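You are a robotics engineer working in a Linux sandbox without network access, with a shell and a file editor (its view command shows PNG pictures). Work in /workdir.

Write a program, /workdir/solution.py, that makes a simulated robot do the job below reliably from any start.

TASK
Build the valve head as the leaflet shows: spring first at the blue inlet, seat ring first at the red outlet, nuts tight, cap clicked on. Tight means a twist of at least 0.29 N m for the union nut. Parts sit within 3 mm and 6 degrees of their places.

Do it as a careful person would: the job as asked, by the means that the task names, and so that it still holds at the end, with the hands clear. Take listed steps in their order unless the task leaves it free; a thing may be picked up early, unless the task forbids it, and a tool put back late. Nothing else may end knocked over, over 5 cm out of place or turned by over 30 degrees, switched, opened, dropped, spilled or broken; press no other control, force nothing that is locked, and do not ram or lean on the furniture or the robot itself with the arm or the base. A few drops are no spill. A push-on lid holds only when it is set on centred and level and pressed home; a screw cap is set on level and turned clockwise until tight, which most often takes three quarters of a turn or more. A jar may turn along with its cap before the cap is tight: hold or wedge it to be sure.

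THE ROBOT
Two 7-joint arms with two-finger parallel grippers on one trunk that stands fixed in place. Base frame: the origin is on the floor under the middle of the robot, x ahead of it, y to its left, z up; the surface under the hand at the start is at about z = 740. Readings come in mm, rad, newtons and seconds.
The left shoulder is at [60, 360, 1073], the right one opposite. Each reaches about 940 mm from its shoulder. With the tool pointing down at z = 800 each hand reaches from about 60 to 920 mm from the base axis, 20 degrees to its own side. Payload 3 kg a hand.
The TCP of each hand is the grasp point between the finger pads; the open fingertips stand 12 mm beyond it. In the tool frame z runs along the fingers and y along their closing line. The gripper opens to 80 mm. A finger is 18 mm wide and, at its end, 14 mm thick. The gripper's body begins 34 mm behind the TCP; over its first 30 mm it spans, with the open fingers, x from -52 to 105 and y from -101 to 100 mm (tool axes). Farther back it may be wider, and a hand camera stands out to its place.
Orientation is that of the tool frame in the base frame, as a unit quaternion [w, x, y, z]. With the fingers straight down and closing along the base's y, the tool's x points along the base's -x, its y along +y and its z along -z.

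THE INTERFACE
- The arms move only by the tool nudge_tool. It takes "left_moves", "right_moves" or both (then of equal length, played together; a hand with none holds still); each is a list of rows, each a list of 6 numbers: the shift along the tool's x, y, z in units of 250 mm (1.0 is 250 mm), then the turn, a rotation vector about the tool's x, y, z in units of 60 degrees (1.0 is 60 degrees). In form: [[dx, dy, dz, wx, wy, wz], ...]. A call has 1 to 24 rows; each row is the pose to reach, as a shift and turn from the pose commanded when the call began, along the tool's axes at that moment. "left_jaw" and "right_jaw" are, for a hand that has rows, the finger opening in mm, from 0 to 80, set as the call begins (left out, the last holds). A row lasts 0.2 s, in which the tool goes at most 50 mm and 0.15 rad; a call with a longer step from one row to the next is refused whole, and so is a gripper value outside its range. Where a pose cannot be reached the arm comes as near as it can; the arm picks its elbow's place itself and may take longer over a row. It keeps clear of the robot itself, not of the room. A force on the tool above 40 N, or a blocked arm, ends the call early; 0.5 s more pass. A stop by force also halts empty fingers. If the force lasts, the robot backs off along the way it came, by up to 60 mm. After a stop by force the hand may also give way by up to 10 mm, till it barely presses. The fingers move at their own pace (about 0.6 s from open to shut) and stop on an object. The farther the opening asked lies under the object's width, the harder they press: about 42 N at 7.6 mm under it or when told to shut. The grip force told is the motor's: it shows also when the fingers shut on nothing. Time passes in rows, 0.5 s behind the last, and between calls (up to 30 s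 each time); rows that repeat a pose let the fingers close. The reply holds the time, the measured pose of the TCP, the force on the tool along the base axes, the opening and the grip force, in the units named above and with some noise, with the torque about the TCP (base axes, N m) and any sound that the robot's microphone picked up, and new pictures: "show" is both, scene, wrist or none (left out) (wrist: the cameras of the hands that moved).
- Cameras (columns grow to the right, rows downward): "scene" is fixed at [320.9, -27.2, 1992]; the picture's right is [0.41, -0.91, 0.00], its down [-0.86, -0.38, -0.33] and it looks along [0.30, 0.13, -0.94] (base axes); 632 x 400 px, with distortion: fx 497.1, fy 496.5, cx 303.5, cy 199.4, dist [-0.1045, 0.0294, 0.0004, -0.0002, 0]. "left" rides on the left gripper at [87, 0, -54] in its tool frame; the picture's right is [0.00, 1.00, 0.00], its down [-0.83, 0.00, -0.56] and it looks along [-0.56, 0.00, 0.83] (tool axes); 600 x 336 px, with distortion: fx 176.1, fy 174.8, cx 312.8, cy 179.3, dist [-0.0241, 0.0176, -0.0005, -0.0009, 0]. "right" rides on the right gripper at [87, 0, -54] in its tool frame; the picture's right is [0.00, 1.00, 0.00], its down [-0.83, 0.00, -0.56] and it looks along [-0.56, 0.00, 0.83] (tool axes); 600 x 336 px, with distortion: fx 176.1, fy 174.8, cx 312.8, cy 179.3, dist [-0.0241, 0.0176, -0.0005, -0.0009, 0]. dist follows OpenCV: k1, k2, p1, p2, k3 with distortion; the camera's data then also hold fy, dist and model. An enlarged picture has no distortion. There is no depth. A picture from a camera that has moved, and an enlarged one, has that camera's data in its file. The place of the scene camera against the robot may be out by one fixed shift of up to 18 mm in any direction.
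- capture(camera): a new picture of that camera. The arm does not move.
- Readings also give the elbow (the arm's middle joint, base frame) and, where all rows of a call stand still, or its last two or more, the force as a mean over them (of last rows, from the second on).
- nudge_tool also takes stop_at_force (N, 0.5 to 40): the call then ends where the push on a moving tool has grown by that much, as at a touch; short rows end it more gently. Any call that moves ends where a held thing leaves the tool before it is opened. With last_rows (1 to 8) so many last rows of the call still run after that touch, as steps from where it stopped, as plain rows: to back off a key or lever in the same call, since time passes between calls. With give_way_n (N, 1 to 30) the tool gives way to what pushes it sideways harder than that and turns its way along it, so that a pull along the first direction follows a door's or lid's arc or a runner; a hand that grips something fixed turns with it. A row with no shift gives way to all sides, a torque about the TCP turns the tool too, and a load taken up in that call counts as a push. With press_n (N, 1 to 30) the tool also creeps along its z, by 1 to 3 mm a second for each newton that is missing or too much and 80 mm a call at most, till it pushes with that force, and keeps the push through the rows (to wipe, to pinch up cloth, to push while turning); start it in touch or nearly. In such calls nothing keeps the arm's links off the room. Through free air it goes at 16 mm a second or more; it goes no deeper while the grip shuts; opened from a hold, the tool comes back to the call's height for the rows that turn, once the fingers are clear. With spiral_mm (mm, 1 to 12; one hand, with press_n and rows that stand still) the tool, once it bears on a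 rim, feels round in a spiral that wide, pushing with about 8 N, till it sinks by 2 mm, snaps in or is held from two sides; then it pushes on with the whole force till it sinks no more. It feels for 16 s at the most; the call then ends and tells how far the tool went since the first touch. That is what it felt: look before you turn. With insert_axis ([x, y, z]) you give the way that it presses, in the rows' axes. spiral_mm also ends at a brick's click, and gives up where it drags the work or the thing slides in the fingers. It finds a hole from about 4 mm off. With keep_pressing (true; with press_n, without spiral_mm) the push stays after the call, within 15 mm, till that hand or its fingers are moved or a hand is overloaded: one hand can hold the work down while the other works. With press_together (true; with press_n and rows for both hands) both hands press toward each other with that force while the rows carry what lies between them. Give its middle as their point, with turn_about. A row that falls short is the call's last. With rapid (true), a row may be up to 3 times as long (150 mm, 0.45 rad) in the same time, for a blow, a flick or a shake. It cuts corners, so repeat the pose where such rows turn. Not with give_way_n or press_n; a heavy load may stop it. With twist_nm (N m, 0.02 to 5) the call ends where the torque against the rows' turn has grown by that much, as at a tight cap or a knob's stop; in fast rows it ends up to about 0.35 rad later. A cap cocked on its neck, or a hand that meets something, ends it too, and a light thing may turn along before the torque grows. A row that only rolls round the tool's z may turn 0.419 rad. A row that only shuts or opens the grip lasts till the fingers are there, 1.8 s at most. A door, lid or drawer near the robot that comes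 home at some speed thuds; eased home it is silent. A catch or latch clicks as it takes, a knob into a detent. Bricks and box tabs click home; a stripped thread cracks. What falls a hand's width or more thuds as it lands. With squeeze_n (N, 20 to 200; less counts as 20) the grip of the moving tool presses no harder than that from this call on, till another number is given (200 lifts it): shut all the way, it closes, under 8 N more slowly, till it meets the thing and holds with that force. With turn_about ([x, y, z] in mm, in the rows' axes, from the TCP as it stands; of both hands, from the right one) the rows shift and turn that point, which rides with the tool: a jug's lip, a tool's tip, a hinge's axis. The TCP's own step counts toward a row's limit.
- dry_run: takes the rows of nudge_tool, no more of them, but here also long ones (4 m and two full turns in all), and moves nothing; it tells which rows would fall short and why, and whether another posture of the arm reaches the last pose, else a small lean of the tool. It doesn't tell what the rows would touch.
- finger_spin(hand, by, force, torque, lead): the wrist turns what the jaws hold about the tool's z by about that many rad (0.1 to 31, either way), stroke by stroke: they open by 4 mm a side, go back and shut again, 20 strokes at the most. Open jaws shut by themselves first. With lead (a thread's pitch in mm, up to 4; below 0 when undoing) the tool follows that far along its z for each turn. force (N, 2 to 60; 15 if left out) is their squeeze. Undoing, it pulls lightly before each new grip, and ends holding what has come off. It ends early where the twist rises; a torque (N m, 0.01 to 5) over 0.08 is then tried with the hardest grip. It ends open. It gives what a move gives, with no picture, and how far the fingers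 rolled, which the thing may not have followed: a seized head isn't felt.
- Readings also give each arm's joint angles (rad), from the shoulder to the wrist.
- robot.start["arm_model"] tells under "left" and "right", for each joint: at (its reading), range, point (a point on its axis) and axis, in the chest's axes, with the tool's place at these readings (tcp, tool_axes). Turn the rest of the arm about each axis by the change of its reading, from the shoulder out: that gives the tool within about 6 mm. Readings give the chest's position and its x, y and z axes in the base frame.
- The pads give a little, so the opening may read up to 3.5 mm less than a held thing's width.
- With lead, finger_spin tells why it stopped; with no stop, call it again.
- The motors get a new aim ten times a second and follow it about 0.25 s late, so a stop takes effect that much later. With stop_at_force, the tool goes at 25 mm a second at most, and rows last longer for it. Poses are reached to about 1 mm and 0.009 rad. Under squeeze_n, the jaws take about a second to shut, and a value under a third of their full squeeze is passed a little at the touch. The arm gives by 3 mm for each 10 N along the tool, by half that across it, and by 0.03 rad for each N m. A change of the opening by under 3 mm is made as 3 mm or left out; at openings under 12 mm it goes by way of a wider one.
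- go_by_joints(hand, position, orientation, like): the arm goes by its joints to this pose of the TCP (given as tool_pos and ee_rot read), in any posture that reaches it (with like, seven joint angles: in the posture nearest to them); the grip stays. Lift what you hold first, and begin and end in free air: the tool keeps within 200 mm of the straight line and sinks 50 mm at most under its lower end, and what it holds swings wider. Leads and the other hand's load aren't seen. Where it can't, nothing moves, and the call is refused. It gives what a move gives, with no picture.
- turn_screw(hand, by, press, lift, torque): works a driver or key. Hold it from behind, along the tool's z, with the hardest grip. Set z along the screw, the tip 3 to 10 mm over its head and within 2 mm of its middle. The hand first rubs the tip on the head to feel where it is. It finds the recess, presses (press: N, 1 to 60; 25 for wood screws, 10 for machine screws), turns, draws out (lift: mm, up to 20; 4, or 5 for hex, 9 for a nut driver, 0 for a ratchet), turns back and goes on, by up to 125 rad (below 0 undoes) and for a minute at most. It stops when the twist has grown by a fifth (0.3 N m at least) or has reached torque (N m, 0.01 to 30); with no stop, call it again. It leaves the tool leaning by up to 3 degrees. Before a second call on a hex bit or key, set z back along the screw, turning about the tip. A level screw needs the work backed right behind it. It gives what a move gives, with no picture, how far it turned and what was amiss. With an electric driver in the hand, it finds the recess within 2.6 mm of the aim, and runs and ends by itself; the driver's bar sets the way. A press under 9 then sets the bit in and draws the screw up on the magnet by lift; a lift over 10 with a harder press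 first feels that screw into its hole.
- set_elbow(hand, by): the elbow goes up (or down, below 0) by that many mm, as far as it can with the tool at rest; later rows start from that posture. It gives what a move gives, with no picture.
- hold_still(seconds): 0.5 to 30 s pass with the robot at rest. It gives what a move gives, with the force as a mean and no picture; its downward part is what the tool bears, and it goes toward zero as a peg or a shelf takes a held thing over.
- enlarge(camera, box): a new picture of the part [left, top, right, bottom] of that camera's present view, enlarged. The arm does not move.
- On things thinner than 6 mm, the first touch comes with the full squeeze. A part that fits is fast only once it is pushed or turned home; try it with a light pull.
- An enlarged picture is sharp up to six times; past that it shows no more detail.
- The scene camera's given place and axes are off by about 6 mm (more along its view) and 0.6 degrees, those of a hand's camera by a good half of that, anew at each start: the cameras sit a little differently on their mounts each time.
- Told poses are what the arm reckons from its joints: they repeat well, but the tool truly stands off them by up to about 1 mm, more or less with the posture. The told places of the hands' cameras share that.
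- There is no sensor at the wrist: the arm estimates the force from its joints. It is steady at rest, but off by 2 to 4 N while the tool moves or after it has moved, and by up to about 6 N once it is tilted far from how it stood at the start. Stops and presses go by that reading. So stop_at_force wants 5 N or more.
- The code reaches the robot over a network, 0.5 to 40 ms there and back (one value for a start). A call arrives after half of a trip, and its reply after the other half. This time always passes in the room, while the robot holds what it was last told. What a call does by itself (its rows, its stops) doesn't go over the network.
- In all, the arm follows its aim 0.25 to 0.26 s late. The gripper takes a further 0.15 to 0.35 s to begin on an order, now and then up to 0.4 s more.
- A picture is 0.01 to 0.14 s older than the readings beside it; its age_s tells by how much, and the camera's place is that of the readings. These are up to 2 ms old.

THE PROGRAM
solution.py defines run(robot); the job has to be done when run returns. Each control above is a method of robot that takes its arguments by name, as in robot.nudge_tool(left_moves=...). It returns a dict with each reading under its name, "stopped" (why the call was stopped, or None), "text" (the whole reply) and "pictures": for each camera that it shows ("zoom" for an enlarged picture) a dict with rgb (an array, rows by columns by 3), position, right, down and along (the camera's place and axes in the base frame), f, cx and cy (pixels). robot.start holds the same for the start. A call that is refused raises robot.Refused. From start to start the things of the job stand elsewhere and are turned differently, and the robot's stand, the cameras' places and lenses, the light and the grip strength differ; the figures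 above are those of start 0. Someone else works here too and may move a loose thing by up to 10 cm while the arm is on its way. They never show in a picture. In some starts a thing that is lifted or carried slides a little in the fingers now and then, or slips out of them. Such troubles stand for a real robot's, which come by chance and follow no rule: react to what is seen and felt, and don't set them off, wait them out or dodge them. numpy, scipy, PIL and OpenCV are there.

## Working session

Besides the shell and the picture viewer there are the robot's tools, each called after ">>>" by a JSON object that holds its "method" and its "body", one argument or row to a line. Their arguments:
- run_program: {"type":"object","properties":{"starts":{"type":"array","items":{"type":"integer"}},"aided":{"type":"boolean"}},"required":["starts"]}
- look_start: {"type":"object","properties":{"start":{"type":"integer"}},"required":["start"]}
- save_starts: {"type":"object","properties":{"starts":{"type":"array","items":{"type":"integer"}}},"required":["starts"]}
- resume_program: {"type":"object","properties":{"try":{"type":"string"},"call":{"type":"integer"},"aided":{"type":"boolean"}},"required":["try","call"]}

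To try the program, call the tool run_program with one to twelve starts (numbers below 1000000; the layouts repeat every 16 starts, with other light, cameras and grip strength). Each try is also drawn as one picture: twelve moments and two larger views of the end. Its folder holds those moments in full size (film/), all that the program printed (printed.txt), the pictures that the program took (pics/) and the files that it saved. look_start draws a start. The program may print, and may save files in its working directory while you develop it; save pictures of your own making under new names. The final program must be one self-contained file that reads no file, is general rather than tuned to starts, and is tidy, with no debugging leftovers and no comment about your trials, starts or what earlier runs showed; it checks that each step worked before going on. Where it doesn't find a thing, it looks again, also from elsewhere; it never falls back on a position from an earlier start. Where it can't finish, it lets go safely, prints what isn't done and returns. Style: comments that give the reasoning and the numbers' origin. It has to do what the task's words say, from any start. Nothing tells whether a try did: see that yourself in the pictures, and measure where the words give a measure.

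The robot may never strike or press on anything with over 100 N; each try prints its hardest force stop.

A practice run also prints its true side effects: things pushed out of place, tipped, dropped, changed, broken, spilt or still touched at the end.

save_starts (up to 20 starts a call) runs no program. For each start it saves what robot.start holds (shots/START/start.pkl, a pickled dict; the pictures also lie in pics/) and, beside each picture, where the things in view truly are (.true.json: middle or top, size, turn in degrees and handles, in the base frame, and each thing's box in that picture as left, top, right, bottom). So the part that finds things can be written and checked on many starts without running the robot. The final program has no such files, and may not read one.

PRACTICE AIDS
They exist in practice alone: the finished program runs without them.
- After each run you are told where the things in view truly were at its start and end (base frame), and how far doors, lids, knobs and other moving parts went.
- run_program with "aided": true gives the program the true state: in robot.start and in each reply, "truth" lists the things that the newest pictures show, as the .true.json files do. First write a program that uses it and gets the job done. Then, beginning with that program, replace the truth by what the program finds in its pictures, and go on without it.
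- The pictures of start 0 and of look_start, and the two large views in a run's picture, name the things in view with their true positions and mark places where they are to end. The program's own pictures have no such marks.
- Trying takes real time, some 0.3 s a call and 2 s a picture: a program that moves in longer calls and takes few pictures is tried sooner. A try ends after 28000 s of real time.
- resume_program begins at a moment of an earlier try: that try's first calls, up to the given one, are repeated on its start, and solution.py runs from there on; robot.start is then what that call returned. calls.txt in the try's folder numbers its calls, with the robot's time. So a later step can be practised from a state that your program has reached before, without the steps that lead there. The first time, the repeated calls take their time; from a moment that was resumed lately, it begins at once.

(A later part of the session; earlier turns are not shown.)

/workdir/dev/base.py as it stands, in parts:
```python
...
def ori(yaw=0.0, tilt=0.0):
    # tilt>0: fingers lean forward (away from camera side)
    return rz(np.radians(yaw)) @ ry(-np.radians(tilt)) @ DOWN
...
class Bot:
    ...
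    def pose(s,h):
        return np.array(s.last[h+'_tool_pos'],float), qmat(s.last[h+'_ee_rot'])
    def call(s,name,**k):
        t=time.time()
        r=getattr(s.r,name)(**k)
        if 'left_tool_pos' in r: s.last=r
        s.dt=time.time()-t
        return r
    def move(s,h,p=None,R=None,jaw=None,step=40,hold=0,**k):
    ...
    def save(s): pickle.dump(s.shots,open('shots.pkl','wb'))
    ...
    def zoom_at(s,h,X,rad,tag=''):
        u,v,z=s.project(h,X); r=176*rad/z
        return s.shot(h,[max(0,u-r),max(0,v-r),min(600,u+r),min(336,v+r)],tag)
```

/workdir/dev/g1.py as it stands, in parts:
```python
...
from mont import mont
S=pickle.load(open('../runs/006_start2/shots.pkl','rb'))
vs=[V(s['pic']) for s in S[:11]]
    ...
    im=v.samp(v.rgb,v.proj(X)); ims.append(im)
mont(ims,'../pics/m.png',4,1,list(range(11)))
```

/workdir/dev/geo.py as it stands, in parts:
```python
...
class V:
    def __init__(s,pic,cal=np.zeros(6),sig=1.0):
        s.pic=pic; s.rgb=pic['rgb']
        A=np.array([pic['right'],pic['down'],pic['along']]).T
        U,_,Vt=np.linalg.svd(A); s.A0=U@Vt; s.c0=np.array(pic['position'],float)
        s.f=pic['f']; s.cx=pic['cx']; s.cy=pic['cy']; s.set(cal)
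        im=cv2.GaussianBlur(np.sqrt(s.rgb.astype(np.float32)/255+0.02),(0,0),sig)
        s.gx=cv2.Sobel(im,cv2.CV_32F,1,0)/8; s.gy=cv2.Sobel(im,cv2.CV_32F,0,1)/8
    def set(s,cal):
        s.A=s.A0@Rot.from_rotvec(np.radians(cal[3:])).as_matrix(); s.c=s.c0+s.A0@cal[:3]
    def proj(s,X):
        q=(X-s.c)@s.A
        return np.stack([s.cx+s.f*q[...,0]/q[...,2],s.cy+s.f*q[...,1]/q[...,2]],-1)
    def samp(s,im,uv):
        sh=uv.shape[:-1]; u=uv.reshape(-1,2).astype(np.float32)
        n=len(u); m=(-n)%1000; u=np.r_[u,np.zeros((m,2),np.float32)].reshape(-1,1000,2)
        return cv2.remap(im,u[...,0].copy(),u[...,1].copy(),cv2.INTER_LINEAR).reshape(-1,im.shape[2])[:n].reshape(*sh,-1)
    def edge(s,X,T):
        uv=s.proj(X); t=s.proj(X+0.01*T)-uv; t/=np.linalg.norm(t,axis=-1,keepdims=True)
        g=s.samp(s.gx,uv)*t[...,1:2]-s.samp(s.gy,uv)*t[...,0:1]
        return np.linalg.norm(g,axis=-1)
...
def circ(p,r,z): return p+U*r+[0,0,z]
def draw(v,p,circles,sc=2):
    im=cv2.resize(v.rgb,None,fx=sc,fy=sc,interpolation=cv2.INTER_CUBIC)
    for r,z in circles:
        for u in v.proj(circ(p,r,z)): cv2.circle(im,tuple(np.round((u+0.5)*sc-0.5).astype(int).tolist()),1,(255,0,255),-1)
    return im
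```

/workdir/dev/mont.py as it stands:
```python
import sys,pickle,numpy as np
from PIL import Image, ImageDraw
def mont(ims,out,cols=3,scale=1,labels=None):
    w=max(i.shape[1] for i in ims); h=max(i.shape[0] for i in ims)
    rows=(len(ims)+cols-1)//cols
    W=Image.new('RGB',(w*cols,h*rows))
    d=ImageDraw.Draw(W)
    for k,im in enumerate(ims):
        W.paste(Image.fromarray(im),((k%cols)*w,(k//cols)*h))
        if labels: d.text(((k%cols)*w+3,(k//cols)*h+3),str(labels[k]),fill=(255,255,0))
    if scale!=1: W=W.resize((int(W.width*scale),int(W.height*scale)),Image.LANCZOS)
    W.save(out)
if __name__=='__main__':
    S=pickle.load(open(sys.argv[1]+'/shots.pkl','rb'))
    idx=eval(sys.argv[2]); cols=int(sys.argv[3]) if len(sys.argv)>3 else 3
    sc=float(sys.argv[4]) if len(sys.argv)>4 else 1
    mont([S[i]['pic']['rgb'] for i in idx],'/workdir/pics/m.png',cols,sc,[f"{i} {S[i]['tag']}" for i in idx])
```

View /workdir/pics/m.png

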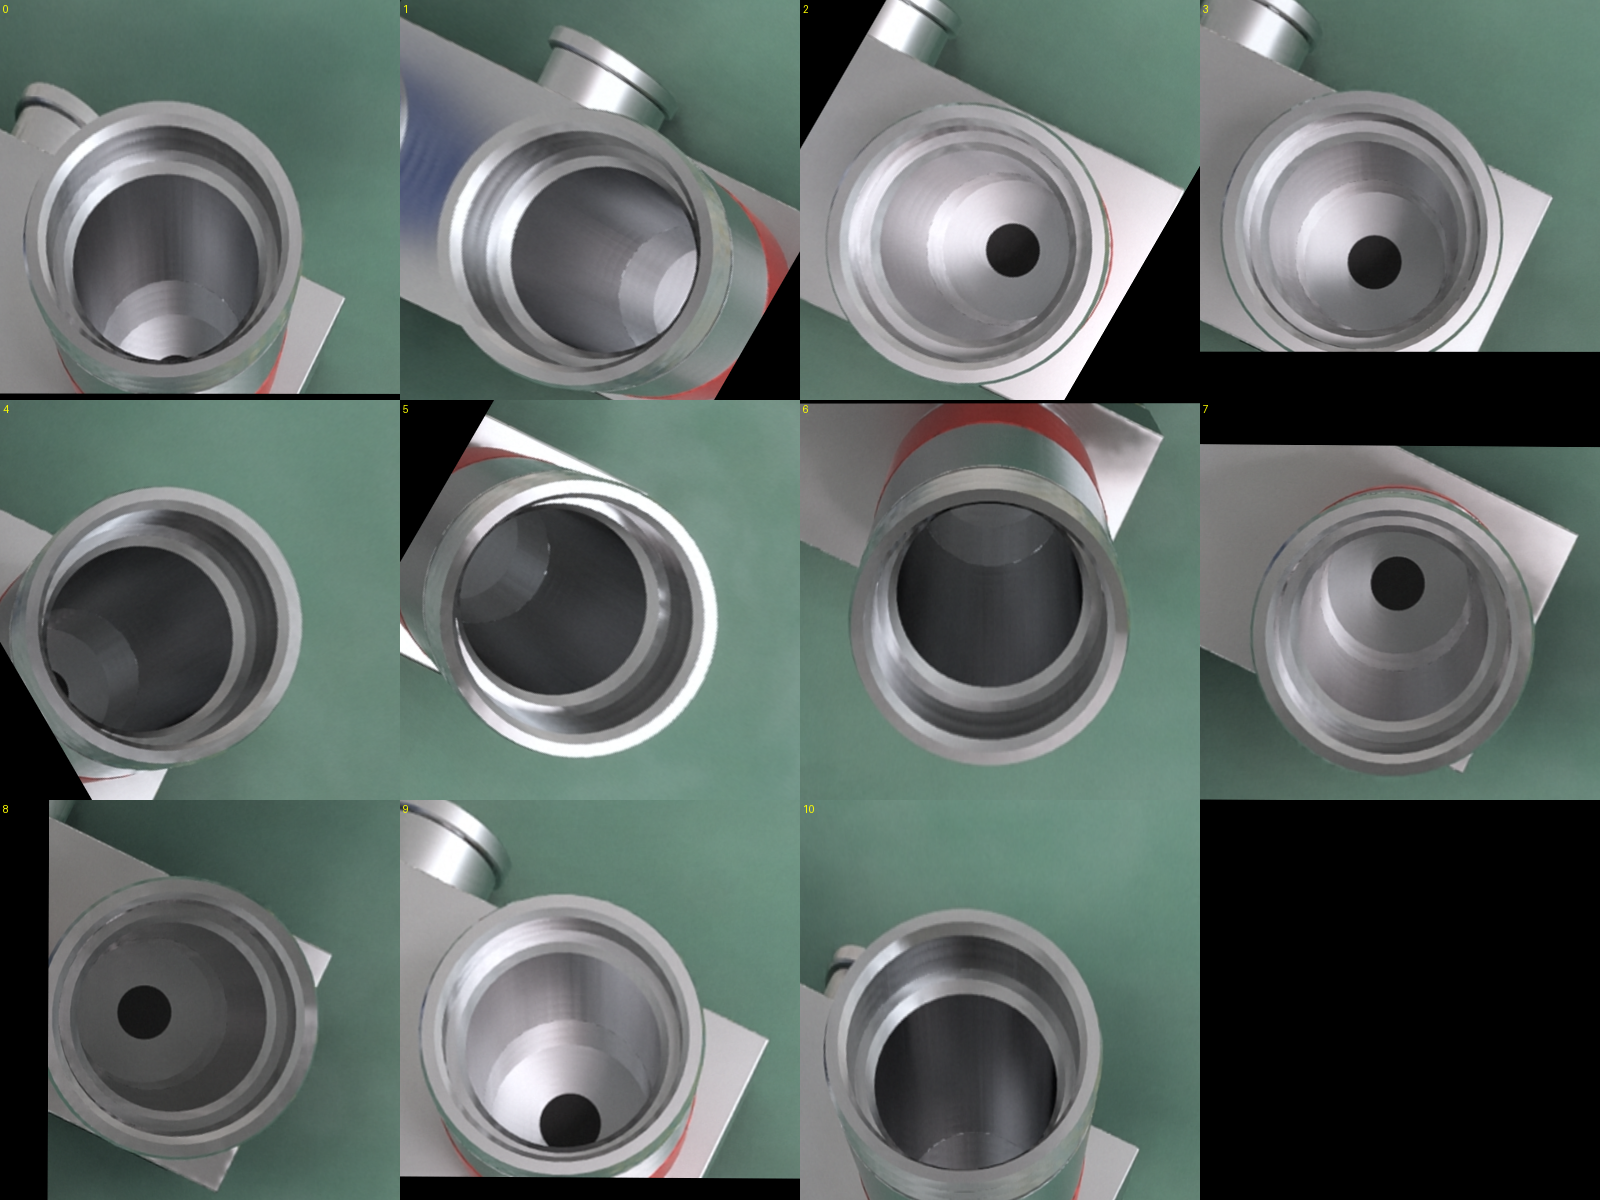

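```bash
cd /workdir/dev; cat > g2.py <<'EOF'
from geo import *
from mont import mont
S=pickle.load(open('../runs/006_start2/shots.pkl','rb'))
vs=[V(s['pic']) for s in S[:11]]
a=np.radians(-116); P0=np.array([574+48*np.cos(a),56+48*np.sin(a),806])
cen=[(163,238),(178,248),(167,244),(160,229),(167,225),(184,217),(193,229),(194,238),(181,215),(162,233),(164,246)]
# initial calibration from hand-picked centres
obs=[v.proj(P0+[30-c[1]*.15,30-c[0]*.15,0]) for v,c in zip(vs,cen)]
def res(x):
    out=[]
    for v,o in zip(vs,obs):
        v.set(x[:6]); out+=list(v.proj(np.r_[x[6:8],806])-o)
    return np.r_[out,x[:3]/4,x[3:6]/0.4]
r=least_squares(res,np.r_[np.zeros(6),P0[:2]]); x=r.x; print(x.round(2),np.abs(r.fun).max())
def emap(vs,ps,rs,zs,cap=0.03):
    E=np.zeros((len(zs),len(rs)))
    for v,p in zip(vs,ps):
        X=p+rs[None,:,None,None]*U+zs[:,None,None,None]*np.array([0,0,1.])
        E+=np.minimum(v.edge(X,TT),cap).mean(-1)
    return E/len(vs)
def peaks(E,rs,zs,n=12):
    from scipy.ndimage import maximum_filter
    m=(E==maximum_filter(E,(9,7)))
    iz,ir=np.nonzero(m); o=np.argsort(-E[iz,ir])[:n]
    return [(round(float(rs[ir[k]]),2),round(float(zs[iz[k]]),2),round(float(E[iz[k],ir[k]]*1000),1)) for k in o]
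if __name__=='__main__':
    rs=np.arange(13,24,0.05); zs=np.arange(-12,3,0.1)
    res(x); P=np.r_[x[6:8],806]
    for it in range(3):
        ps=[P]*len(vs) if it==0 else ps
        E=emap(vs,ps,rs,zs); pk=peaks(E,rs,zs); print(pk)
        C=[p[:2] for p in pk[:4]]
        def sc(v,p): return -sum(np.minimum(v.edge(circ(p,r,z),TT),0.03).mean() for r,z in C)
        ps=[]
        for v in vs:
            best=min((minimize(lambda d:sc(v,P+d),d0,method='Nelder-Mead',options=dict(initial_simplex=d0+np.r_[np.zeros((1,3)),np.eye(3)*0.4],xatol=0.005)) for d0 in np.r_[np.zeros((1,3)),np.random.randn(5,3)*0.4]),key=lambda r:r.fun)
            ps.append(P+best.x)
        qs=[(p-v.c)@v.A for p,v in zip(ps,vs)]
        def res2(x):
            out=[]
            for v,q in zip(vs,qs):
                v.set(x[:6]); out+=list(v.c+v.A@q-np.r_[x[6:8],806])
            return np.r_[out,x[:3]/40,x[3:6]/4]
        r=least_squares(res2,x); x=r.x; print(x.round(2)); rr=res2(x)[:-6].reshape(-1,3); print(rr.round(2).T)
        P=np.r_[x[6:8],806]; ps=[P+d for d in rr]
    np.save('cal6.npy',x[:6])
    rs=np.arange(3,24,0.05); zs=np.arange(-50,3,0.1)
    E=emap(vs,ps,rs,zs); print(peaks(E,rs,zs,20))
    cv2.imwrite('../pics/m.png',cv2.resize((E/E.max()*255).astype(np.uint8)[::-1],None,fx=1,fy=2))
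EOF
python3 g2.py
```

```text
[-2.4700e+00  6.2000e-01 -2.9800e+00 -3.0000e-02  9.0000e-02 -3.0000e-01
  5.4784e+02  1.6170e+01] 1.9265078287679671
[(18.5, -1.3, 23.1), (15.45, -7.7, 22.5), (21.4, -0.2, 21.5), (16.5, -5.9, 21.4), (19.3, -0.1, 20.8), (18.5, -6.3, 18.3), (17.1, -4.3, 17.9), (22.3, -3.3, 17.8), (22.45, -4.1, 17.6), (17.45, 1.7, 17.1), (22.0, -5.8, 16.9), (19.2, -9.7, 16.4)]
[-2.6200e+00  6.4000e-01 -2.8000e+00 -3.0000e-02  2.5000e-01 -1.9000e-01
  5.4794e+02  1.6600e+01]
[[ 0.07  0.09  0.03  0.05 -0.05  0.19 -0.11 -0.03 -0.11 -0.02 -0.11]
 [-0.19 -0.06  0.1  -0.04 -0.09  0.12  0.01 -0.18  0.08  0.16  0.09]
 [-0.12 -0.   -0.49 -0.4  -0.29  0.41 -0.02  0.47  0.65 -0.38  0.17]]
[(18.45, -1.4, 27.2), (15.45, -7.3, 26.4), (21.35, -0.2, 25.9), (16.55, -6.0, 25.9), (19.45, -0.2, 25.5), (18.35, -6.1, 21.2), (22.0, -1.1, 20.1), (22.35, -3.7, 20.0), (16.6, -9.5, 18.1), (19.5, -10.0, 17.5), (22.2, -5.9, 17.4), (17.8, 1.5, 17.3)]
[-2.6000e+00  3.8000e-01 -2.8000e+00 -1.4000e-01  2.5000e-01 -2.3000e-01
  5.4791e+02  1.6600e+01]
[[-0.05  0.16  0.07  0.07 -0.1   0.   -0.04  0.03 -0.09  0.04 -0.08]
 [-0.19 -0.04  0.09 -0.03  0.09 -0.1  -0.01 -0.19  0.1   0.17  0.1 ]
 [ 0.09 -0.04 -0.62 -0.45 -0.04  0.17  0.07  0.5   0.73 -0.2  -0.2 ]]
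[(18.45, -1.4, 27.2), (15.45, -7.3, 26.6), (21.35, -0.2, 26.2), (16.6, -6.1, 25.9), (19.4, -0.1, 25.5), (18.3, -6.0, 21.0), (22.0, -1.0, 20.2), (22.4, -3.9, 20.0), (22.1, -2.9, 18.8), (17.7, 1.7, 17.9), (16.4, -9.4, 17.8), (16.6, -9.3, 17.8)]
[-2.600e+00  5.100e-01 -2.790e+00 -8.000e-02  2.400e-01 -2.300e-01
  5.479e+02  1.659e+01]
[[-0.01  0.16  0.08  0.08 -0.08 -0.04 -0.04  0.02 -0.08  0.03 -0.12]
 [-0.17 -0.08  0.09 -0.03  0.08 -0.1  -0.01 -0.18  0.12  0.18  0.11]
 [ 0.01  0.05 -0.59 -0.45 -0.09  0.23  0.08  0.43  0.78 -0.3  -0.15]]
[(18.45, -1.4, 27.3), (15.45, -7.3, 26.6), (21.35, -0.2, 26.1), (16.6, -6.1, 25.9), (19.45, -0.2, 25.5), (18.35, -6.2, 21.0), (22.0, -1.0, 20.2), (22.4, -3.9, 20.0), (17.65, 1.8, 17.9), (16.6, -9.6, 17.7), (5.7, -50.0, 17.7), (22.15, -6.1, 17.4), (22.15, -5.5, 17.3), (19.55, -10.1, 17.2), (17.85, -4.0, 17.1), (18.15, -3.2, 16.5), (15.65, -2.6, 16.4), (16.9, 0.6, 16.3), (19.25, 1.9, 16.3), (18.45, 2.9, 16.2)]
```

```bash
cd /workdir/dev; cat > g3.py <<'EOF'
from geo import *
from mont import mont
import g2
from g2 import emap,peaks
S=pickle.load(open('../runs/006_start2/shots.pkl','rb'))
cal=np.load('cal6.npy')
ims=[]
for nm,i0,xy,C0,H,R in [('ring',19,(611,210),[(14.6,12)],12,15),('tail',25,(707,208),[(17.5,6),(7,45)],45,18),('nut',28,(450,289),[(11,18),(26,18)],18,27),('nozzle',31,(803,399),[(17.5,6),(4,54)],54,18),('cap',34,(725,355),[(8,20),(9.5,18.5)],20,9.5),('gasket',37,(735,116),[(18,18),(12,18)],18,18),('port2',11,(591,106),[(18.4,64.8),(15.4,58.8),(21.3,66),(16.6,60),(19.5,66)],66,22)]:
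    vs=[V(s['pic'],cal) for s in S[i0:i0+(3 if nm!='port2' else 2)]]
    P=np.r_[xy,740.]
    C=C0
    for it in range(3):
        g=np.mgrid[-3:3:0.15,-3:3:0.15].reshape(2,-1).T if it==0 else np.mgrid[-.6:.6:0.05,-.6:.6:0.05].reshape(2,-1).T
        Pg=P+np.c_[g,0*g[:,0]]
        sc=sum(np.minimum(v.edge(Pg[:,None]+U*r+[0,0,z],TT),0.03).mean(-1) for v in vs for r,z in C)
        P=Pg[sc.argmax()]
        rs=np.arange(2,R+2,0.05); zs=np.arange(-1,H+3,0.1)
        E=emap(vs,[P]*3,rs,zs); pk=peaks(E,rs,zs,10); C=[p[:2] for p in pk[:3]]
    print(nm,P.round(2),pk)
    ims+= [draw(v,P,[p[:2] for p in pk[:5]],1)[:,130:470] for v in vs]+([np.zeros((10,10,3),np.uint8)] if nm=='port2' else [])
mont(ims,'../pics/m.png',6,1)
EOF
python3 g3.py
```

```text
[-2.4700e+00  6.2000e-01 -2.9800e+00 -3.0000e-02  9.0000e-02 -3.0000e-01
  5.4784e+02  1.6170e+01] 1.9265078287679671
ring [611.35 208.8  740.  ] [(7.35, 10.1, 29.9), (15.05, 10.9, 29.9), (14.45, 11.9, 25.1), (8.85, 11.8, 20.8), (7.1, 1.8, 18.8), (15.3, 1.0, 17.9), (6.35, 2.8, 17.1), (6.25, 14.6, 16.6), (5.8, 12.2, 15.3), (5.65, 7.7, 15.0)]
tail [707.9  207.25 740.  ] [(6.95, 44.2, 30.0), (6.95, 44.6, 30.0), (6.9, 44.6, 30.0), (6.95, 44.5, 30.0), (6.9, 44.5, 30.0), (6.95, 44.4, 30.0), (6.9, 44.4, 30.0), (6.95, 44.3, 30.0), (6.85, 44.7, 30.0), (6.8, 44.9, 30.0)]
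nut [450.95 288.6  740.  ] [(11.6, 17.5, 30.0), (11.55, 17.5, 30.0), (11.5, 17.5, 30.0), (11.4, 17.5, 30.0), (11.45, 17.5, 30.0), (11.45, 17.7, 30.0), (11.4, 17.7, 30.0), (11.35, 17.7, 30.0), (11.65, 17.6, 30.0), (11.6, 17.6, 30.0)]
nozzle [803.7 398.5 740. ] [(3.85, 53.2, 30.0), (3.9, 53.2, 30.0), (3.8, 53.2, 30.0), (3.85, 53.3, 30.0), (3.9, 53.4, 30.0), (3.85, 53.4, 30.0), (3.9, 53.3, 30.0), (6.0, 52.5, 25.5), (17.85, 6.7, 24.5), (5.25, 53.4, 21.9)]
cap [725.5 354.5 740. ] [(9.55, 18.2, 29.8), (8.2, 20.0, 24.2), (9.55, -0.2, 20.1), (9.75, 5.6, 11.6), (9.7, 6.4, 11.5), (7.35, 15.5, 11.0), (9.7, 8.5, 10.9), (11.45, 11.1, 9.8), (11.2, 9.7, 9.6), (2.15, 10.1, 8.6)]
gasket [735.6 115.5 740. ] [(11.9, 17.5, 30.0), (18.1, 17.2, 29.8), (17.5, 18.1, 26.7), (18.4, 15.0, 23.0), (11.65, 14.7, 22.9), (11.1, 15.4, 22.1), (10.9, 19.8, 19.6), (12.6, 12.7, 17.8), (13.75, 11.6, 17.0), (9.5, 13.9, 16.8)]
port2 [588.85 103.05 740.  ] [(5.25, 43.3, 21.0), (4.95, 43.9, 20.9), (4.65, 44.5, 20.8), (4.9, 40.6, 18.4), (18.7, 59.5, 16.8), (18.6, 64.8, 16.5), (4.35, 32.6, 16.5), (18.35, 59.6, 16.4), (19.0, 58.6, 16.2), (19.45, 56.0, 15.9)]
```

View /workdir/pics/m.png

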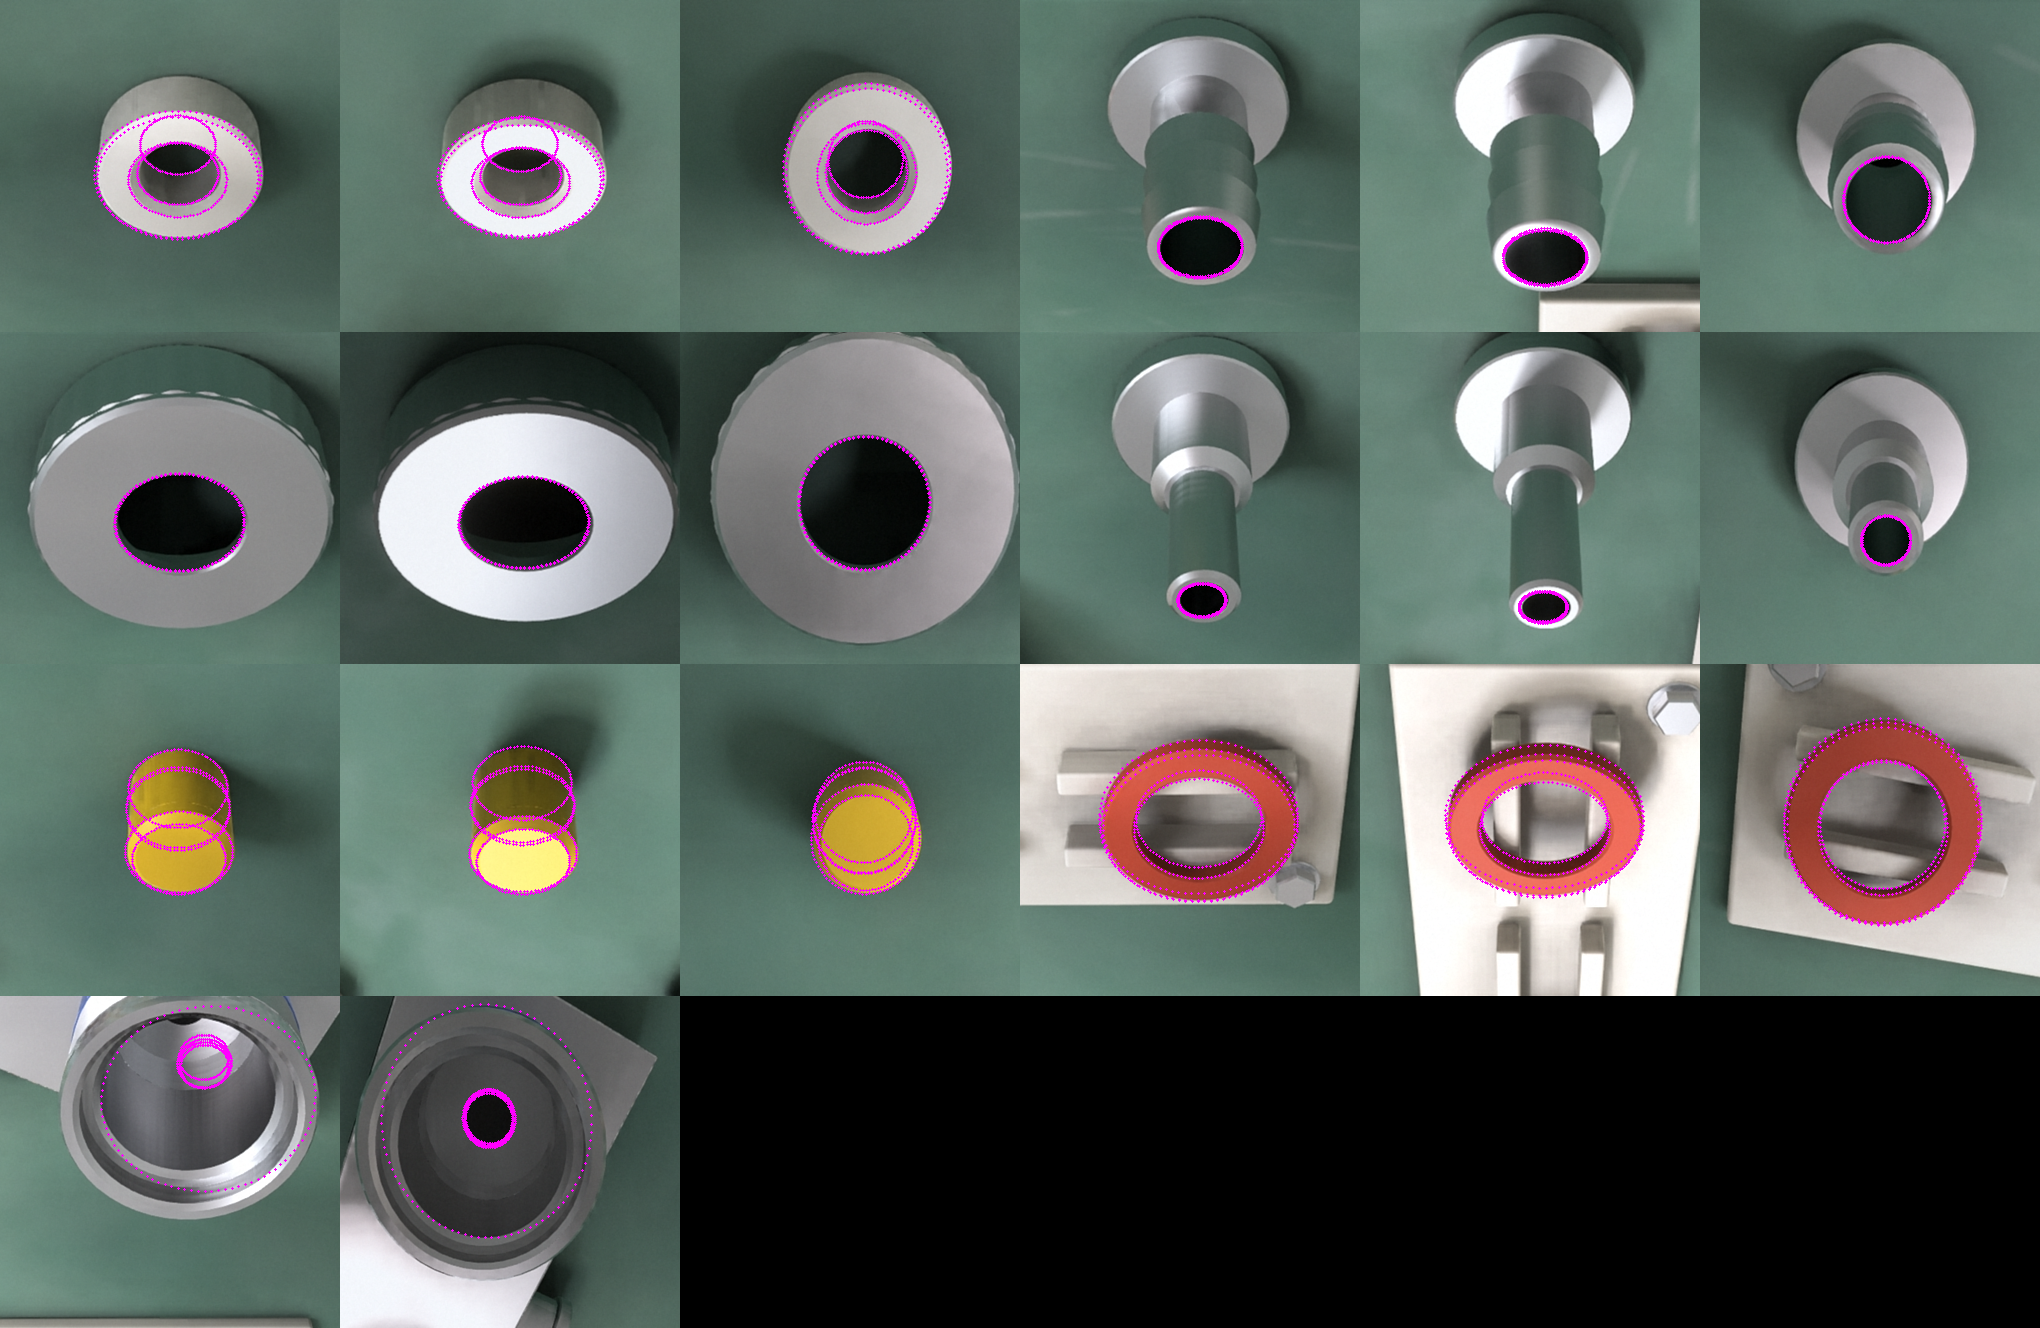

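```bash
cd /workdir/dev; cat > g4.py <<'EOF'
from geo import *
from mont import mont
from scipy.ndimage import maximum_filter
S=pickle.load(open('../runs/006_start2/shots.pkl','rb'))
cal=np.load('cal6.npy')
def emap(vs,ps,rs,zs):
    E=np.zeros((len(zs),len(rs)))
    for v,p in zip(vs,ps):
        X=p+rs[None,:,None,None]*U+zs[:,None,None,None]*np.array([0,0,1.])
        E+=np.sqrt(v.edge(X,TT)).mean(-1)
    return E/len(vs)
def peaks(E,rs,zs,n=12):
    m=(E==maximum_filter(E,(13,9)))
    iz,ir=np.nonzero(m); o=np.argsort(-E[iz,ir])[:n]
    return [(round(float(rs[ir[k]]),2),round(float(zs[iz[k]]),2),int(E[iz[k],ir[k]]*1000)) for k in o]
for nm,i0,xy,C0,H,R in [('tail',25,(707.9,207.3),[(17.5,7),(7,44.5)],45,18),('nut',28,(451,288.6),[(11.5,17.5)],18,27),('nozzle',31,(803.7,398.5),[(17.8,6.7),(4,53.3)],54,18),('port2',11,(591,106),[(18.4,64.8),(15.4,58.8),(21.3,66),(16.6,60),(19.5,66)],66,22)]:
    vs=[V(s['pic'],cal) for s in S[i0:i0+(3 if nm!='port2' else 2)]]
    P=np.r_[xy,740.]
    C=C0
    for it in range(3):
        g=np.mgrid[-8:8:0.15,-8:8:0.15].reshape(2,-1).T if it==0 else np.mgrid[-.6:.6:0.05,-.6:.6:0.05].reshape(2,-1).T
        Pg=P+np.c_[g,0*g[:,0]]
        sc=sum(np.sqrt(v.edge(Pg[:,None]+U*r+[0,0,z],TT)).mean(-1) for v in vs for r,z in C)
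        P=Pg[sc.argmax()]
        rs=np.arange(2,R+2,0.05); zs=np.arange(-1,H+3,0.1)
        E=emap(vs,[P]*3,rs,zs); pk=peaks(E,rs,zs,14); C=[p[:2] for p in pk[:3]]
    print(nm,P.round(2),pk)
print(np.hypot(*(P[:2]-[547.9,16.6])))
# body: rectify on candidate planes
P1=np.array([547.9,16.6,740]); ax=(P1-P)/np.linalg.norm(P1-P); ay=np.array([-ax[1],ax[0],0]); M=(P1+P)/2
ims=[]
for i in (13,14,15):
    v=V(S[i]['pic'],cal)
    for z in (24,):
        g=np.mgrid[-50:50:0.25,-85:85:0.25]
        X=M+g[0][...,None]*ay+g[1][...,None]*ax+[0,0,z]
        im=v.samp(v.rgb,v.proj(X)).copy()
        im[::40,::4]=255; im[::4,20::40]=255
        ims.append(im)
S0=pickle.load(open('../runs/004_start0/shots.pkl','rb'))
ims.append(cv2.resize(S0[8]['pic']['rgb'][70:280,210:410],None,fx=2,fy=2,interpolation=cv2.INTER_CUBIC))
mont(ims,'../pics/m.png',2,1)
EOF
python3 g4.py
```

```text
tail [708.  207.2 740. ] [(6.85, 44.5, 445), (8.95, 44.1, 274), (17.9, 6.8, 252), (8.45, 43.0, 230), (8.5, 46.3, 173), (10.25, 20.4, 161), (9.85, 41.7, 159), (4.0, 47.6, 137), (10.25, 36.3, 133), (10.3, 28.4, 130), (10.4, 29.8, 129), (3.25, 40.8, 129), (2.3, 36.7, 127), (3.95, 33.5, 127)]
nut [451.1 288.7 740. ] [(11.45, 17.5, 409), (26.0, 18.1, 268), (27.05, 17.0, 242), (9.8, 15.3, 152), (8.8, 14.2, 137), (2.0, 5.1, 120), (3.25, 7.1, 119), (2.0, 7.4, 118), (2.0, 4.2, 117), (2.45, 7.9, 115), (3.15, 8.6, 114), (3.75, 9.3, 114), (7.05, 12.2, 112), (4.5, 8.7, 111)]
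nozzle [803.85 398.65 740.  ] [(3.85, 53.3, 445), (17.9, 6.5, 263), (5.85, 52.1, 221), (5.2, 53.4, 194), (2.0, 55.0, 183), (2.55, 48.5, 179), (2.35, 51.2, 169), (2.25, 47.5, 165), (9.5, 24.6, 160), (3.05, 50.2, 160), (6.0, 27.5, 151), (6.75, 27.1, 141), (9.7, 7.7, 134), (6.4, 45.5, 132)]
port2 [587.95  99.45 740.  ] [(15.4, 58.4, 294), (18.45, 64.6, 260), (5.85, 14.1, 259), (19.4, 65.8, 203), (21.9, 64.9, 202), (21.4, 65.8, 196), (16.65, 59.7, 193), (18.45, 59.7, 155), (19.45, 61.0, 151), (22.25, 62.3, 150), (17.6, 67.9, 147), (17.15, 68.9, 145), (2.0, 23.8, 145), (3.7, 28.9, 143)]
92.02241574746881
```

View /workdir/pics/m.png

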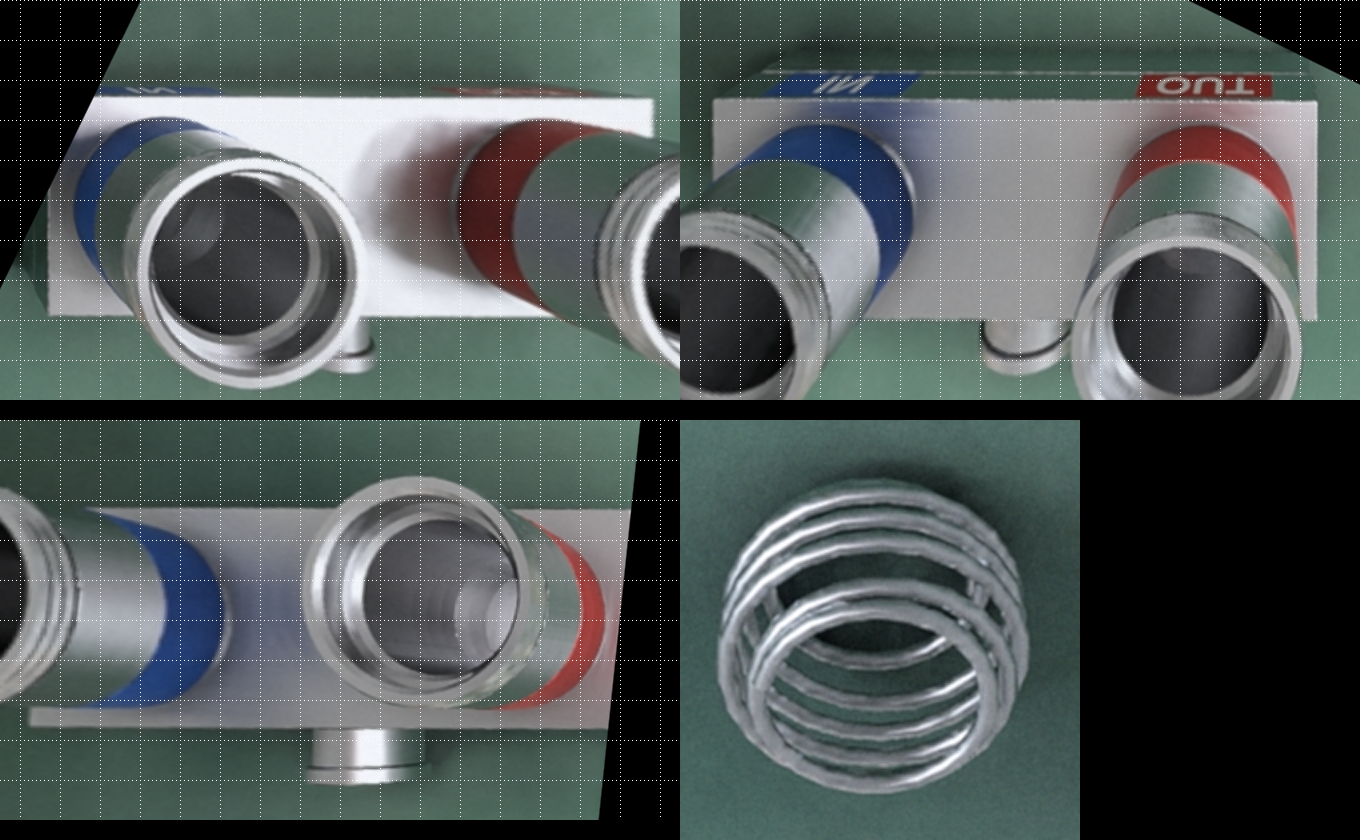

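```bash
cd /workdir/dev; python3 -c "
import numpy as np; print(list(np.load('cal6.npy').round(2)))"; cat > vis0.py <<'EOF'
class V:
    def __init__(s,pic,cal=np.zeros(6),sig=1.0):
        s.pic=pic; s.rgb=pic['rgb']
        A=np.array([pic['right'],pic['down'],pic['along']]).T
        U,_,Vt=np.linalg.svd(A); s.A0=U@Vt; s.c0=np.array(pic['position'],float)
        s.f=pic['f']; s.cx=pic['cx']; s.cy=pic['cy']; s.set(cal)
        im=cv2.GaussianBlur(np.sqrt(s.rgb.astype(np.float32)/255+0.02),(0,0),sig)
        s.gx=cv2.Sobel(im,cv2.CV_32F,1,0)/8; s.gy=cv2.Sobel(im,cv2.CV_32F,0,1)/8
    def set(s,cal):
        s.A=s.A0@Rot.from_rotvec(np.radians(cal[3:])).as_matrix(); s.c=s.c0+s.A0@cal[:3]
    def proj(s,X):
        q=(X-s.c)@s.A
        return np.stack([s.cx+s.f*q[...,0]/q[...,2],s.cy+s.f*q[...,1]/q[...,2]],-1)
    def samp(s,im,uv):
        sh=uv.shape[:-1]; u=uv.reshape(-1,2).astype(np.float32)
        n=len(u); m=(-n)%1000; u=np.r_[u,np.zeros((m,2),np.float32)].reshape(-1,1000,2)
        return cv2.remap(im,u[...,0].copy(),u[...,1].copy(),cv2.INTER_LINEAR).reshape(-1,im.shape[2])[:n].reshape(*sh,-1)
    def edge(s,X,T):
        uv=s.proj(X); t=s.proj(X+0.01*T)-uv; t/=np.linalg.norm(t,axis=-1,keepdims=True)
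        g=s.samp(s.gx,uv)*t[...,1:2]-s.samp(s.gy,uv)*t[...,0:1]
        return np.linalg.norm(g,axis=-1)
ang=np.linspace(0,2*np.pi,60,endpoint=False)
U=np.c_[np.cos(ang),np.sin(ang),0*ang]; TT=np.c_[-np.sin(ang),np.cos(ang),0*ang]
def fit(v,P,C,rng=4):
    P=np.array(P,float)
    for a,st in((rng,0.25),(0.4,0.05)):
        g=np.mgrid[-a:a:st,-a:a:st].reshape(2,-1).T
        Pg=P+np.c_[g,0*g[:,0]]
        sc=sum(np.sqrt(v.edge(Pg[:,None]+U*r+[0,0,z],TT)).mean(-1) for r,z in C)
        P=Pg[sc.argmax()]
    return P
CIR=dict(port=[(18.4,-1.2),(15.4,-7.2),(21.3,0),(16.6,-6),(19.5,0)],ring=[(7.4,10.3),(15,11.1),(14.3,12)],tail=[(6.9,44.8),(9,44.4),(17.9,7)],nut=[(11.45,17.5),(26,18)],nozzle=[(3.9,53.8),(17.9,7),(5.9,52.8)],cap=[(9.5,18.3),(8.1,20)],gasket=[(11.9,3.4),(18,3.4)])
EOF
cat > e4.py <<'EOF'
CAL=np.array([-2.6,0.51,-2.79,-0.08,0.24,-0.23])
def run(robot):
    b=Bot(robot); h='left'
    def truth(n):
        r=b.call('capture',camera='left'); return [t for t in r['truth'] if t['name']==n]
    def settle(p,R=None,tol=0.4):
        for i in range(6):
            e=np.array(p)-b.pose(h)[0]
            if np.linalg.norm(e[:2])<tol and abs(e[2])<0.6: break
            b.move(h,p,R)
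    def travel(p,R,z=870,jaw=None):
        p0,_=b.pose(h)
        if p0[2]<z-2: b.move(h,[p0[0],p0[1],z])
        b.move(h,[p[0],p[1],z],R,jaw=jaw)
        b.move(h,p,R)
    def report(tag):
        r=b.call('capture',camera='left')
        print('##',tag,[(t['name'],t['centre'],t['tilt']) for t in r['truth'] if np.hypot(t['centre'][0]-570,t['centre'][1]-58)<75])
    b.move('right',[450,-400,1050])
    ports={'red':np.array([547.9,16.6,806]),'blue':np.array([587.95,99.45,806])}
    R=ori(-20)
    def locate_port(c):
        travel(ports[c]+[20,-7,55],R,z=880)
        v=V(b.zoom_at(h,ports[c],32,'port '+c),CAL)
        ports[c]=fit(v,ports[c],CIR['port'],2); print('port',c,ports[c].round(2))
    jobs=[('valve spring',(508,204),'blue',None,21,30,10,-9),
          ('seat ring',(611,210),'red','ring',12,30,7,-6),
          ('valve ball',(601,333),'blue',None,22,22,7,-6),
          ('valve ball',(766,287),'red',None,22,22,7,-6),
          ('seat ring',(670,285),'blue','ring',12,30,7,-6),
          ('valve spring',(480,90),'red',None,21,30,10,-9),
          ('red gasket',(735,116),'blue','gasket',4,36,-0.5,1.5),
          ('red gasket',(736,23),'red','gasket',4,36,-0.5,1.5),
          ('barbed hose tail',(707,208),'blue','tail',45,20,22,-2.5),
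          ('filling nozzle',(803,399),'red','nozzle',54,19,13,-2.5)]
    for name,xy,c,mod,H,D,tip,low in jobs:
        travel([xy[0]-10,xy[1],870],ori(0),jaw=min(80,D+24))
        t=min(truth(name),key=lambda t:np.hypot(t['centre'][0]-xy[0],t['centre'][1]-xy[1]))
        P=np.r_[t['centre'][:2],t['centre'][2]-H/2 if mod=='gasket' else 740]
        Rg=ori(-80) if mod=='gasket' else ori(0)
        if xy==(480,90): Rg=ori(-26)
        travel(P+[0,0,H+45],Rg)
        v=V(b.zoom_at(h,P+[0,0,H/2],32,name),CAL)
        if mod: P=fit(v,P,CIR[mod],2)
        print('====',name,t['centre'],P.round(2))
        G=P+[0,0,tip+12]
        b.move(h,G+[0,0,8],Rg); b.move(h,G,Rg); settle(G,Rg)
        b.move(h,jaw=D-2 if mod=='gasket' else 0,hold=7,squeeze_n=20)
        off=P-b.pose(h)[0]; off=Rg.T@off; off[1]=0
        b.zoom_at(h,P+[0,0,H/2],32,'grip')
        p0,_=b.pose(h); b.move(h,[p0[0],p0[1],880])
        b.zoom_at(h,b.pose(h)[0]+Rg@off+[0,0,H/2],32,'held')
        locate_port(c)
        Q=ports[c]-R@off
        b.move(h,Q+[0,0,8],R); settle(Q+[0,0,8],R)
        b.zoom_at(h,ports[c]+[0,0,8],36,'above')
        b.move(h,Q+[0,0,low],R,step=2,stop_at_force=6)
        b.zoom_at(h,ports[c],36,'in')
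        r=b.move(h,jaw=D+8,hold=4); print(r['text'].split('\n')[0],[l for l in r['text'].split('\n') if 'sound' in l or 'hear' in l])
        p0,_=b.pose(h); b.move(h,[p0[0],p0[1],880]); b.move(h,ports[c]+[60,-22,75],R)
        b.zoom_at(h,ports[c],32,'after'); report(name)
        b.save()
EOF
cat base.py vis0.py e4.py > ../solution.py
```

```text
[np.float64(-2.6), np.float64(0.51), np.float64(-2.79), np.float64(-0.08), np.float64(0.24), np.float64(-0.23)]
```

>>> {"method": "run_program", "body": {
  "starts": [2],
  "aided": true
}}

```text
start 2: the program ran to its end; ended at 237 s after 292 calls; force stops 4, the hardest at 50 N; side effects: none; picture: runs/007_start2/film.png
truly, at the start (base frame, mm): valve head body middle [574.0, 56.0, 773.0], turned -116.0 degrees; valve spring middle [434.0, 72.0, 750.0], turned 17.0 degrees; valve ball middle [601.0, 333.0, 751.0], turned 6.0 degrees; seat ring middle [611.0, 210.0, 746.0], turned -80.0 degrees; red gasket middle [735.0, 116.0, 756.0], turned -76.0 degrees; seat ring middle [670.0, 285.0, 746.0], turned -76.0 degrees; valve ball middle [766.0, 287.0, 751.0], turned -7.0 degrees; valve spring middle [508.0, 204.0, 750.0], turned -90.0 degrees; red gasket middle [736.0, 23.0, 756.0], turned -98.0 degrees; barbed hose tail middle [707.0, 208.0, 762.0], turned -104.0 degrees; filling nozzle middle [803.0, 399.0, 767.0], turned -13.0 degrees; union nut middle [450.0, 289.0, 749.0], turned 91.0 degrees; union nut middle [548.0, 428.0, 749.0], turned -156.0 degrees; nozzle cap middle [725.0, 355.0, 750.0], turned -86.0 degrees; coil nut middle [567.0, -207.0, 746.0], turned -90.0 degrees; coil nut middle [642.0, -207.0, 746.0], turned -90.0 degrees
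truly, at the end (base frame, mm): valve head body middle [569.0, 50.0, 773.0], turned -116.0 degrees; valve spring middle [538.0, 16.0, 814.0], turned 23.0 degrees; seat ring middle [543.0, 12.0, 788.0], turned -100.0 degrees; red gasket middle [640.0, 77.0, 742.0], turned -87.0 degrees; valve ball middle [540.0, 7.0, 800.0], turned -23.0 degrees; red gasket middle [737.0, 23.0, 756.0], turned -96.0 degrees; barbed hose tail middle [583.0, 94.0, 822.0], turned -126.0 degrees; filling nozzle middle [595.0, -48.0, 752.0], turned -1.0 degrees; union nut middle [450.0, 289.0, 749.0], turned 91.0 degrees; union nut middle [548.0, 428.0, 749.0], turned -156.0 degrees; nozzle cap middle [725.0, 355.0, 750.0], turned -86.0 degrees; coil nut middle [567.0, -207.0, 746.0], turned -90.0 degrees; coil nut middle [642.0, -207.0, 746.0], turned -90.0 degrees; coil nut middle [717.0, -207.0, 746.0], turned -90.0 degrees; yellow valve middle [692.0, -287.0, 773.0], turned -90.0 degrees; valve head leaflet middle [938.0, 130.0, 873.0], turned -90.0 degrees
f': 657.2, 'cx': 302.9, 'cy': 202.1} (332, 600, 3)
port red [544.25  10.75 806.  ]
move left t=227.7 real 1.0 err [ 7.3  -0.33 11.4 ] ang [-0.33 -1.22  0.19] gap 17.6 gf 18.4 F [14.7, 1.2, 18.5] stop None
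move left t=228.6 real 1.0 err [ 6.2   0.67 11.8 ] ang [-0.17 -0.32 -0.04] gap 17.6 gf 18.8 F [0.3, -0.2, 1.6] stop stopped in row 1 (left hand): the force on the tool passed its limit at 44 N (the readings are from after the stop); the commanded pose is now the measured one
move left t=229.3 real 0.7 err [ 5.7  -0.13 11.3 ] ang [-0.38 -0.86  0.19] gap 17.3 gf 18.5 F [8.3, 2.5, 20.9] stop None
move left t=230.1 real 0.7 err [ 6.1  -0.93 10.  ] ang [-0.07 -1.04 -0.04] gap 17.6 gf 17.7 F [16.4, 3.4, 36.5] stop None
move left t=230.8 real 0.7 err [ 6.2  -1.43 10.5 ] ang [-0.18 -1.02 -0.04] gap 17.6 gf 17.6 F [1.7, -0.3, 3.4] stop stopped in row 1 (left hand): the force on the tool passed its limit at 49 N (the readings are from after the stop); the commanded pose is now the measured one
move left t=231.5 real 0.7 err [ 6.   -1.33 10.  ] ang [-0.27 -0.88  0.08] gap 17.3 gf 17.9 F [9.5, -1.6, 19.9] stop None
move left t=232.2 real 0.8 err [ 4.6  -1.03  9.9 ] ang [-0.14 -0.79 -0.04] gap 17.6 gf 17.8 F [17.2, -2.5, 35.4] stop None
shot 67 above real 0.4 {'f': 541.0, 'cx': 302.7, 'cy': 81.8} (332, 600, 3)
move left t=233.1 real 0.9 err [ 4.7  -1.43 20.8 ] ang [-0.27 -0.88  0.08] gap 17.6 gf 17.9 F [2.3, -0.5, 4.2] stop stopped in row 2 (left hand): the force on the tool passed its limit at 42 N (the readings are from after the stop); the commanded pose is now the measured one
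shot 68 in real 0.5 {'f': 571.3, 'cx': 301.0, 'cy': 105.2} (332, 600, 3)
move left t=235.4 real 1.6 err [ 0.3 -0.1  0.1] ang [0. 0. 0.] gap 27.2 gf 0.1 F [2.0, 0.2, 3.6] stop None
clock: 235.4 []
move left t=236.3 real 0.4 err [-0.3  0.6 -1.1] ang [0. 0. 0.] gap 27.5 gf 0.0 F [-0.1, 1.5, 0.8] stop None
move left t=237.3 real 0.3 err [ 0.25  0.05 -0.2 ] ang [ 0.    0.   -0.04] gap 27.5 gf 0.1 F [1.1, 0.8, -0.9] stop None
shot 69 after real 0.6 {'f': 610.1, 'cx': 299.7, 'cy': 439.5} (332, 600, 3)
## filling nozzle [('valve head body', [569.0, 50.0, 773.0], 0), ('valve spring', [538.0, 16.0, 814.0], 33), ('valve ball', [582.0, 95.0, 781.0], 83), ('seat ring', [543.0, 12.0, 788.0], 25), ('red gasket', [640.0, 77.0, 742.0], 0), ('seat ring', [582.0, 95.0, 793.0], 2), ('valve ball', [540.0, 7.0, 800.0], 24), ('valve spring', [582.0, 95.0, 764.0], 0), ('barbed hose tail', [583.0, 94.0, 822.0], 0)]
```

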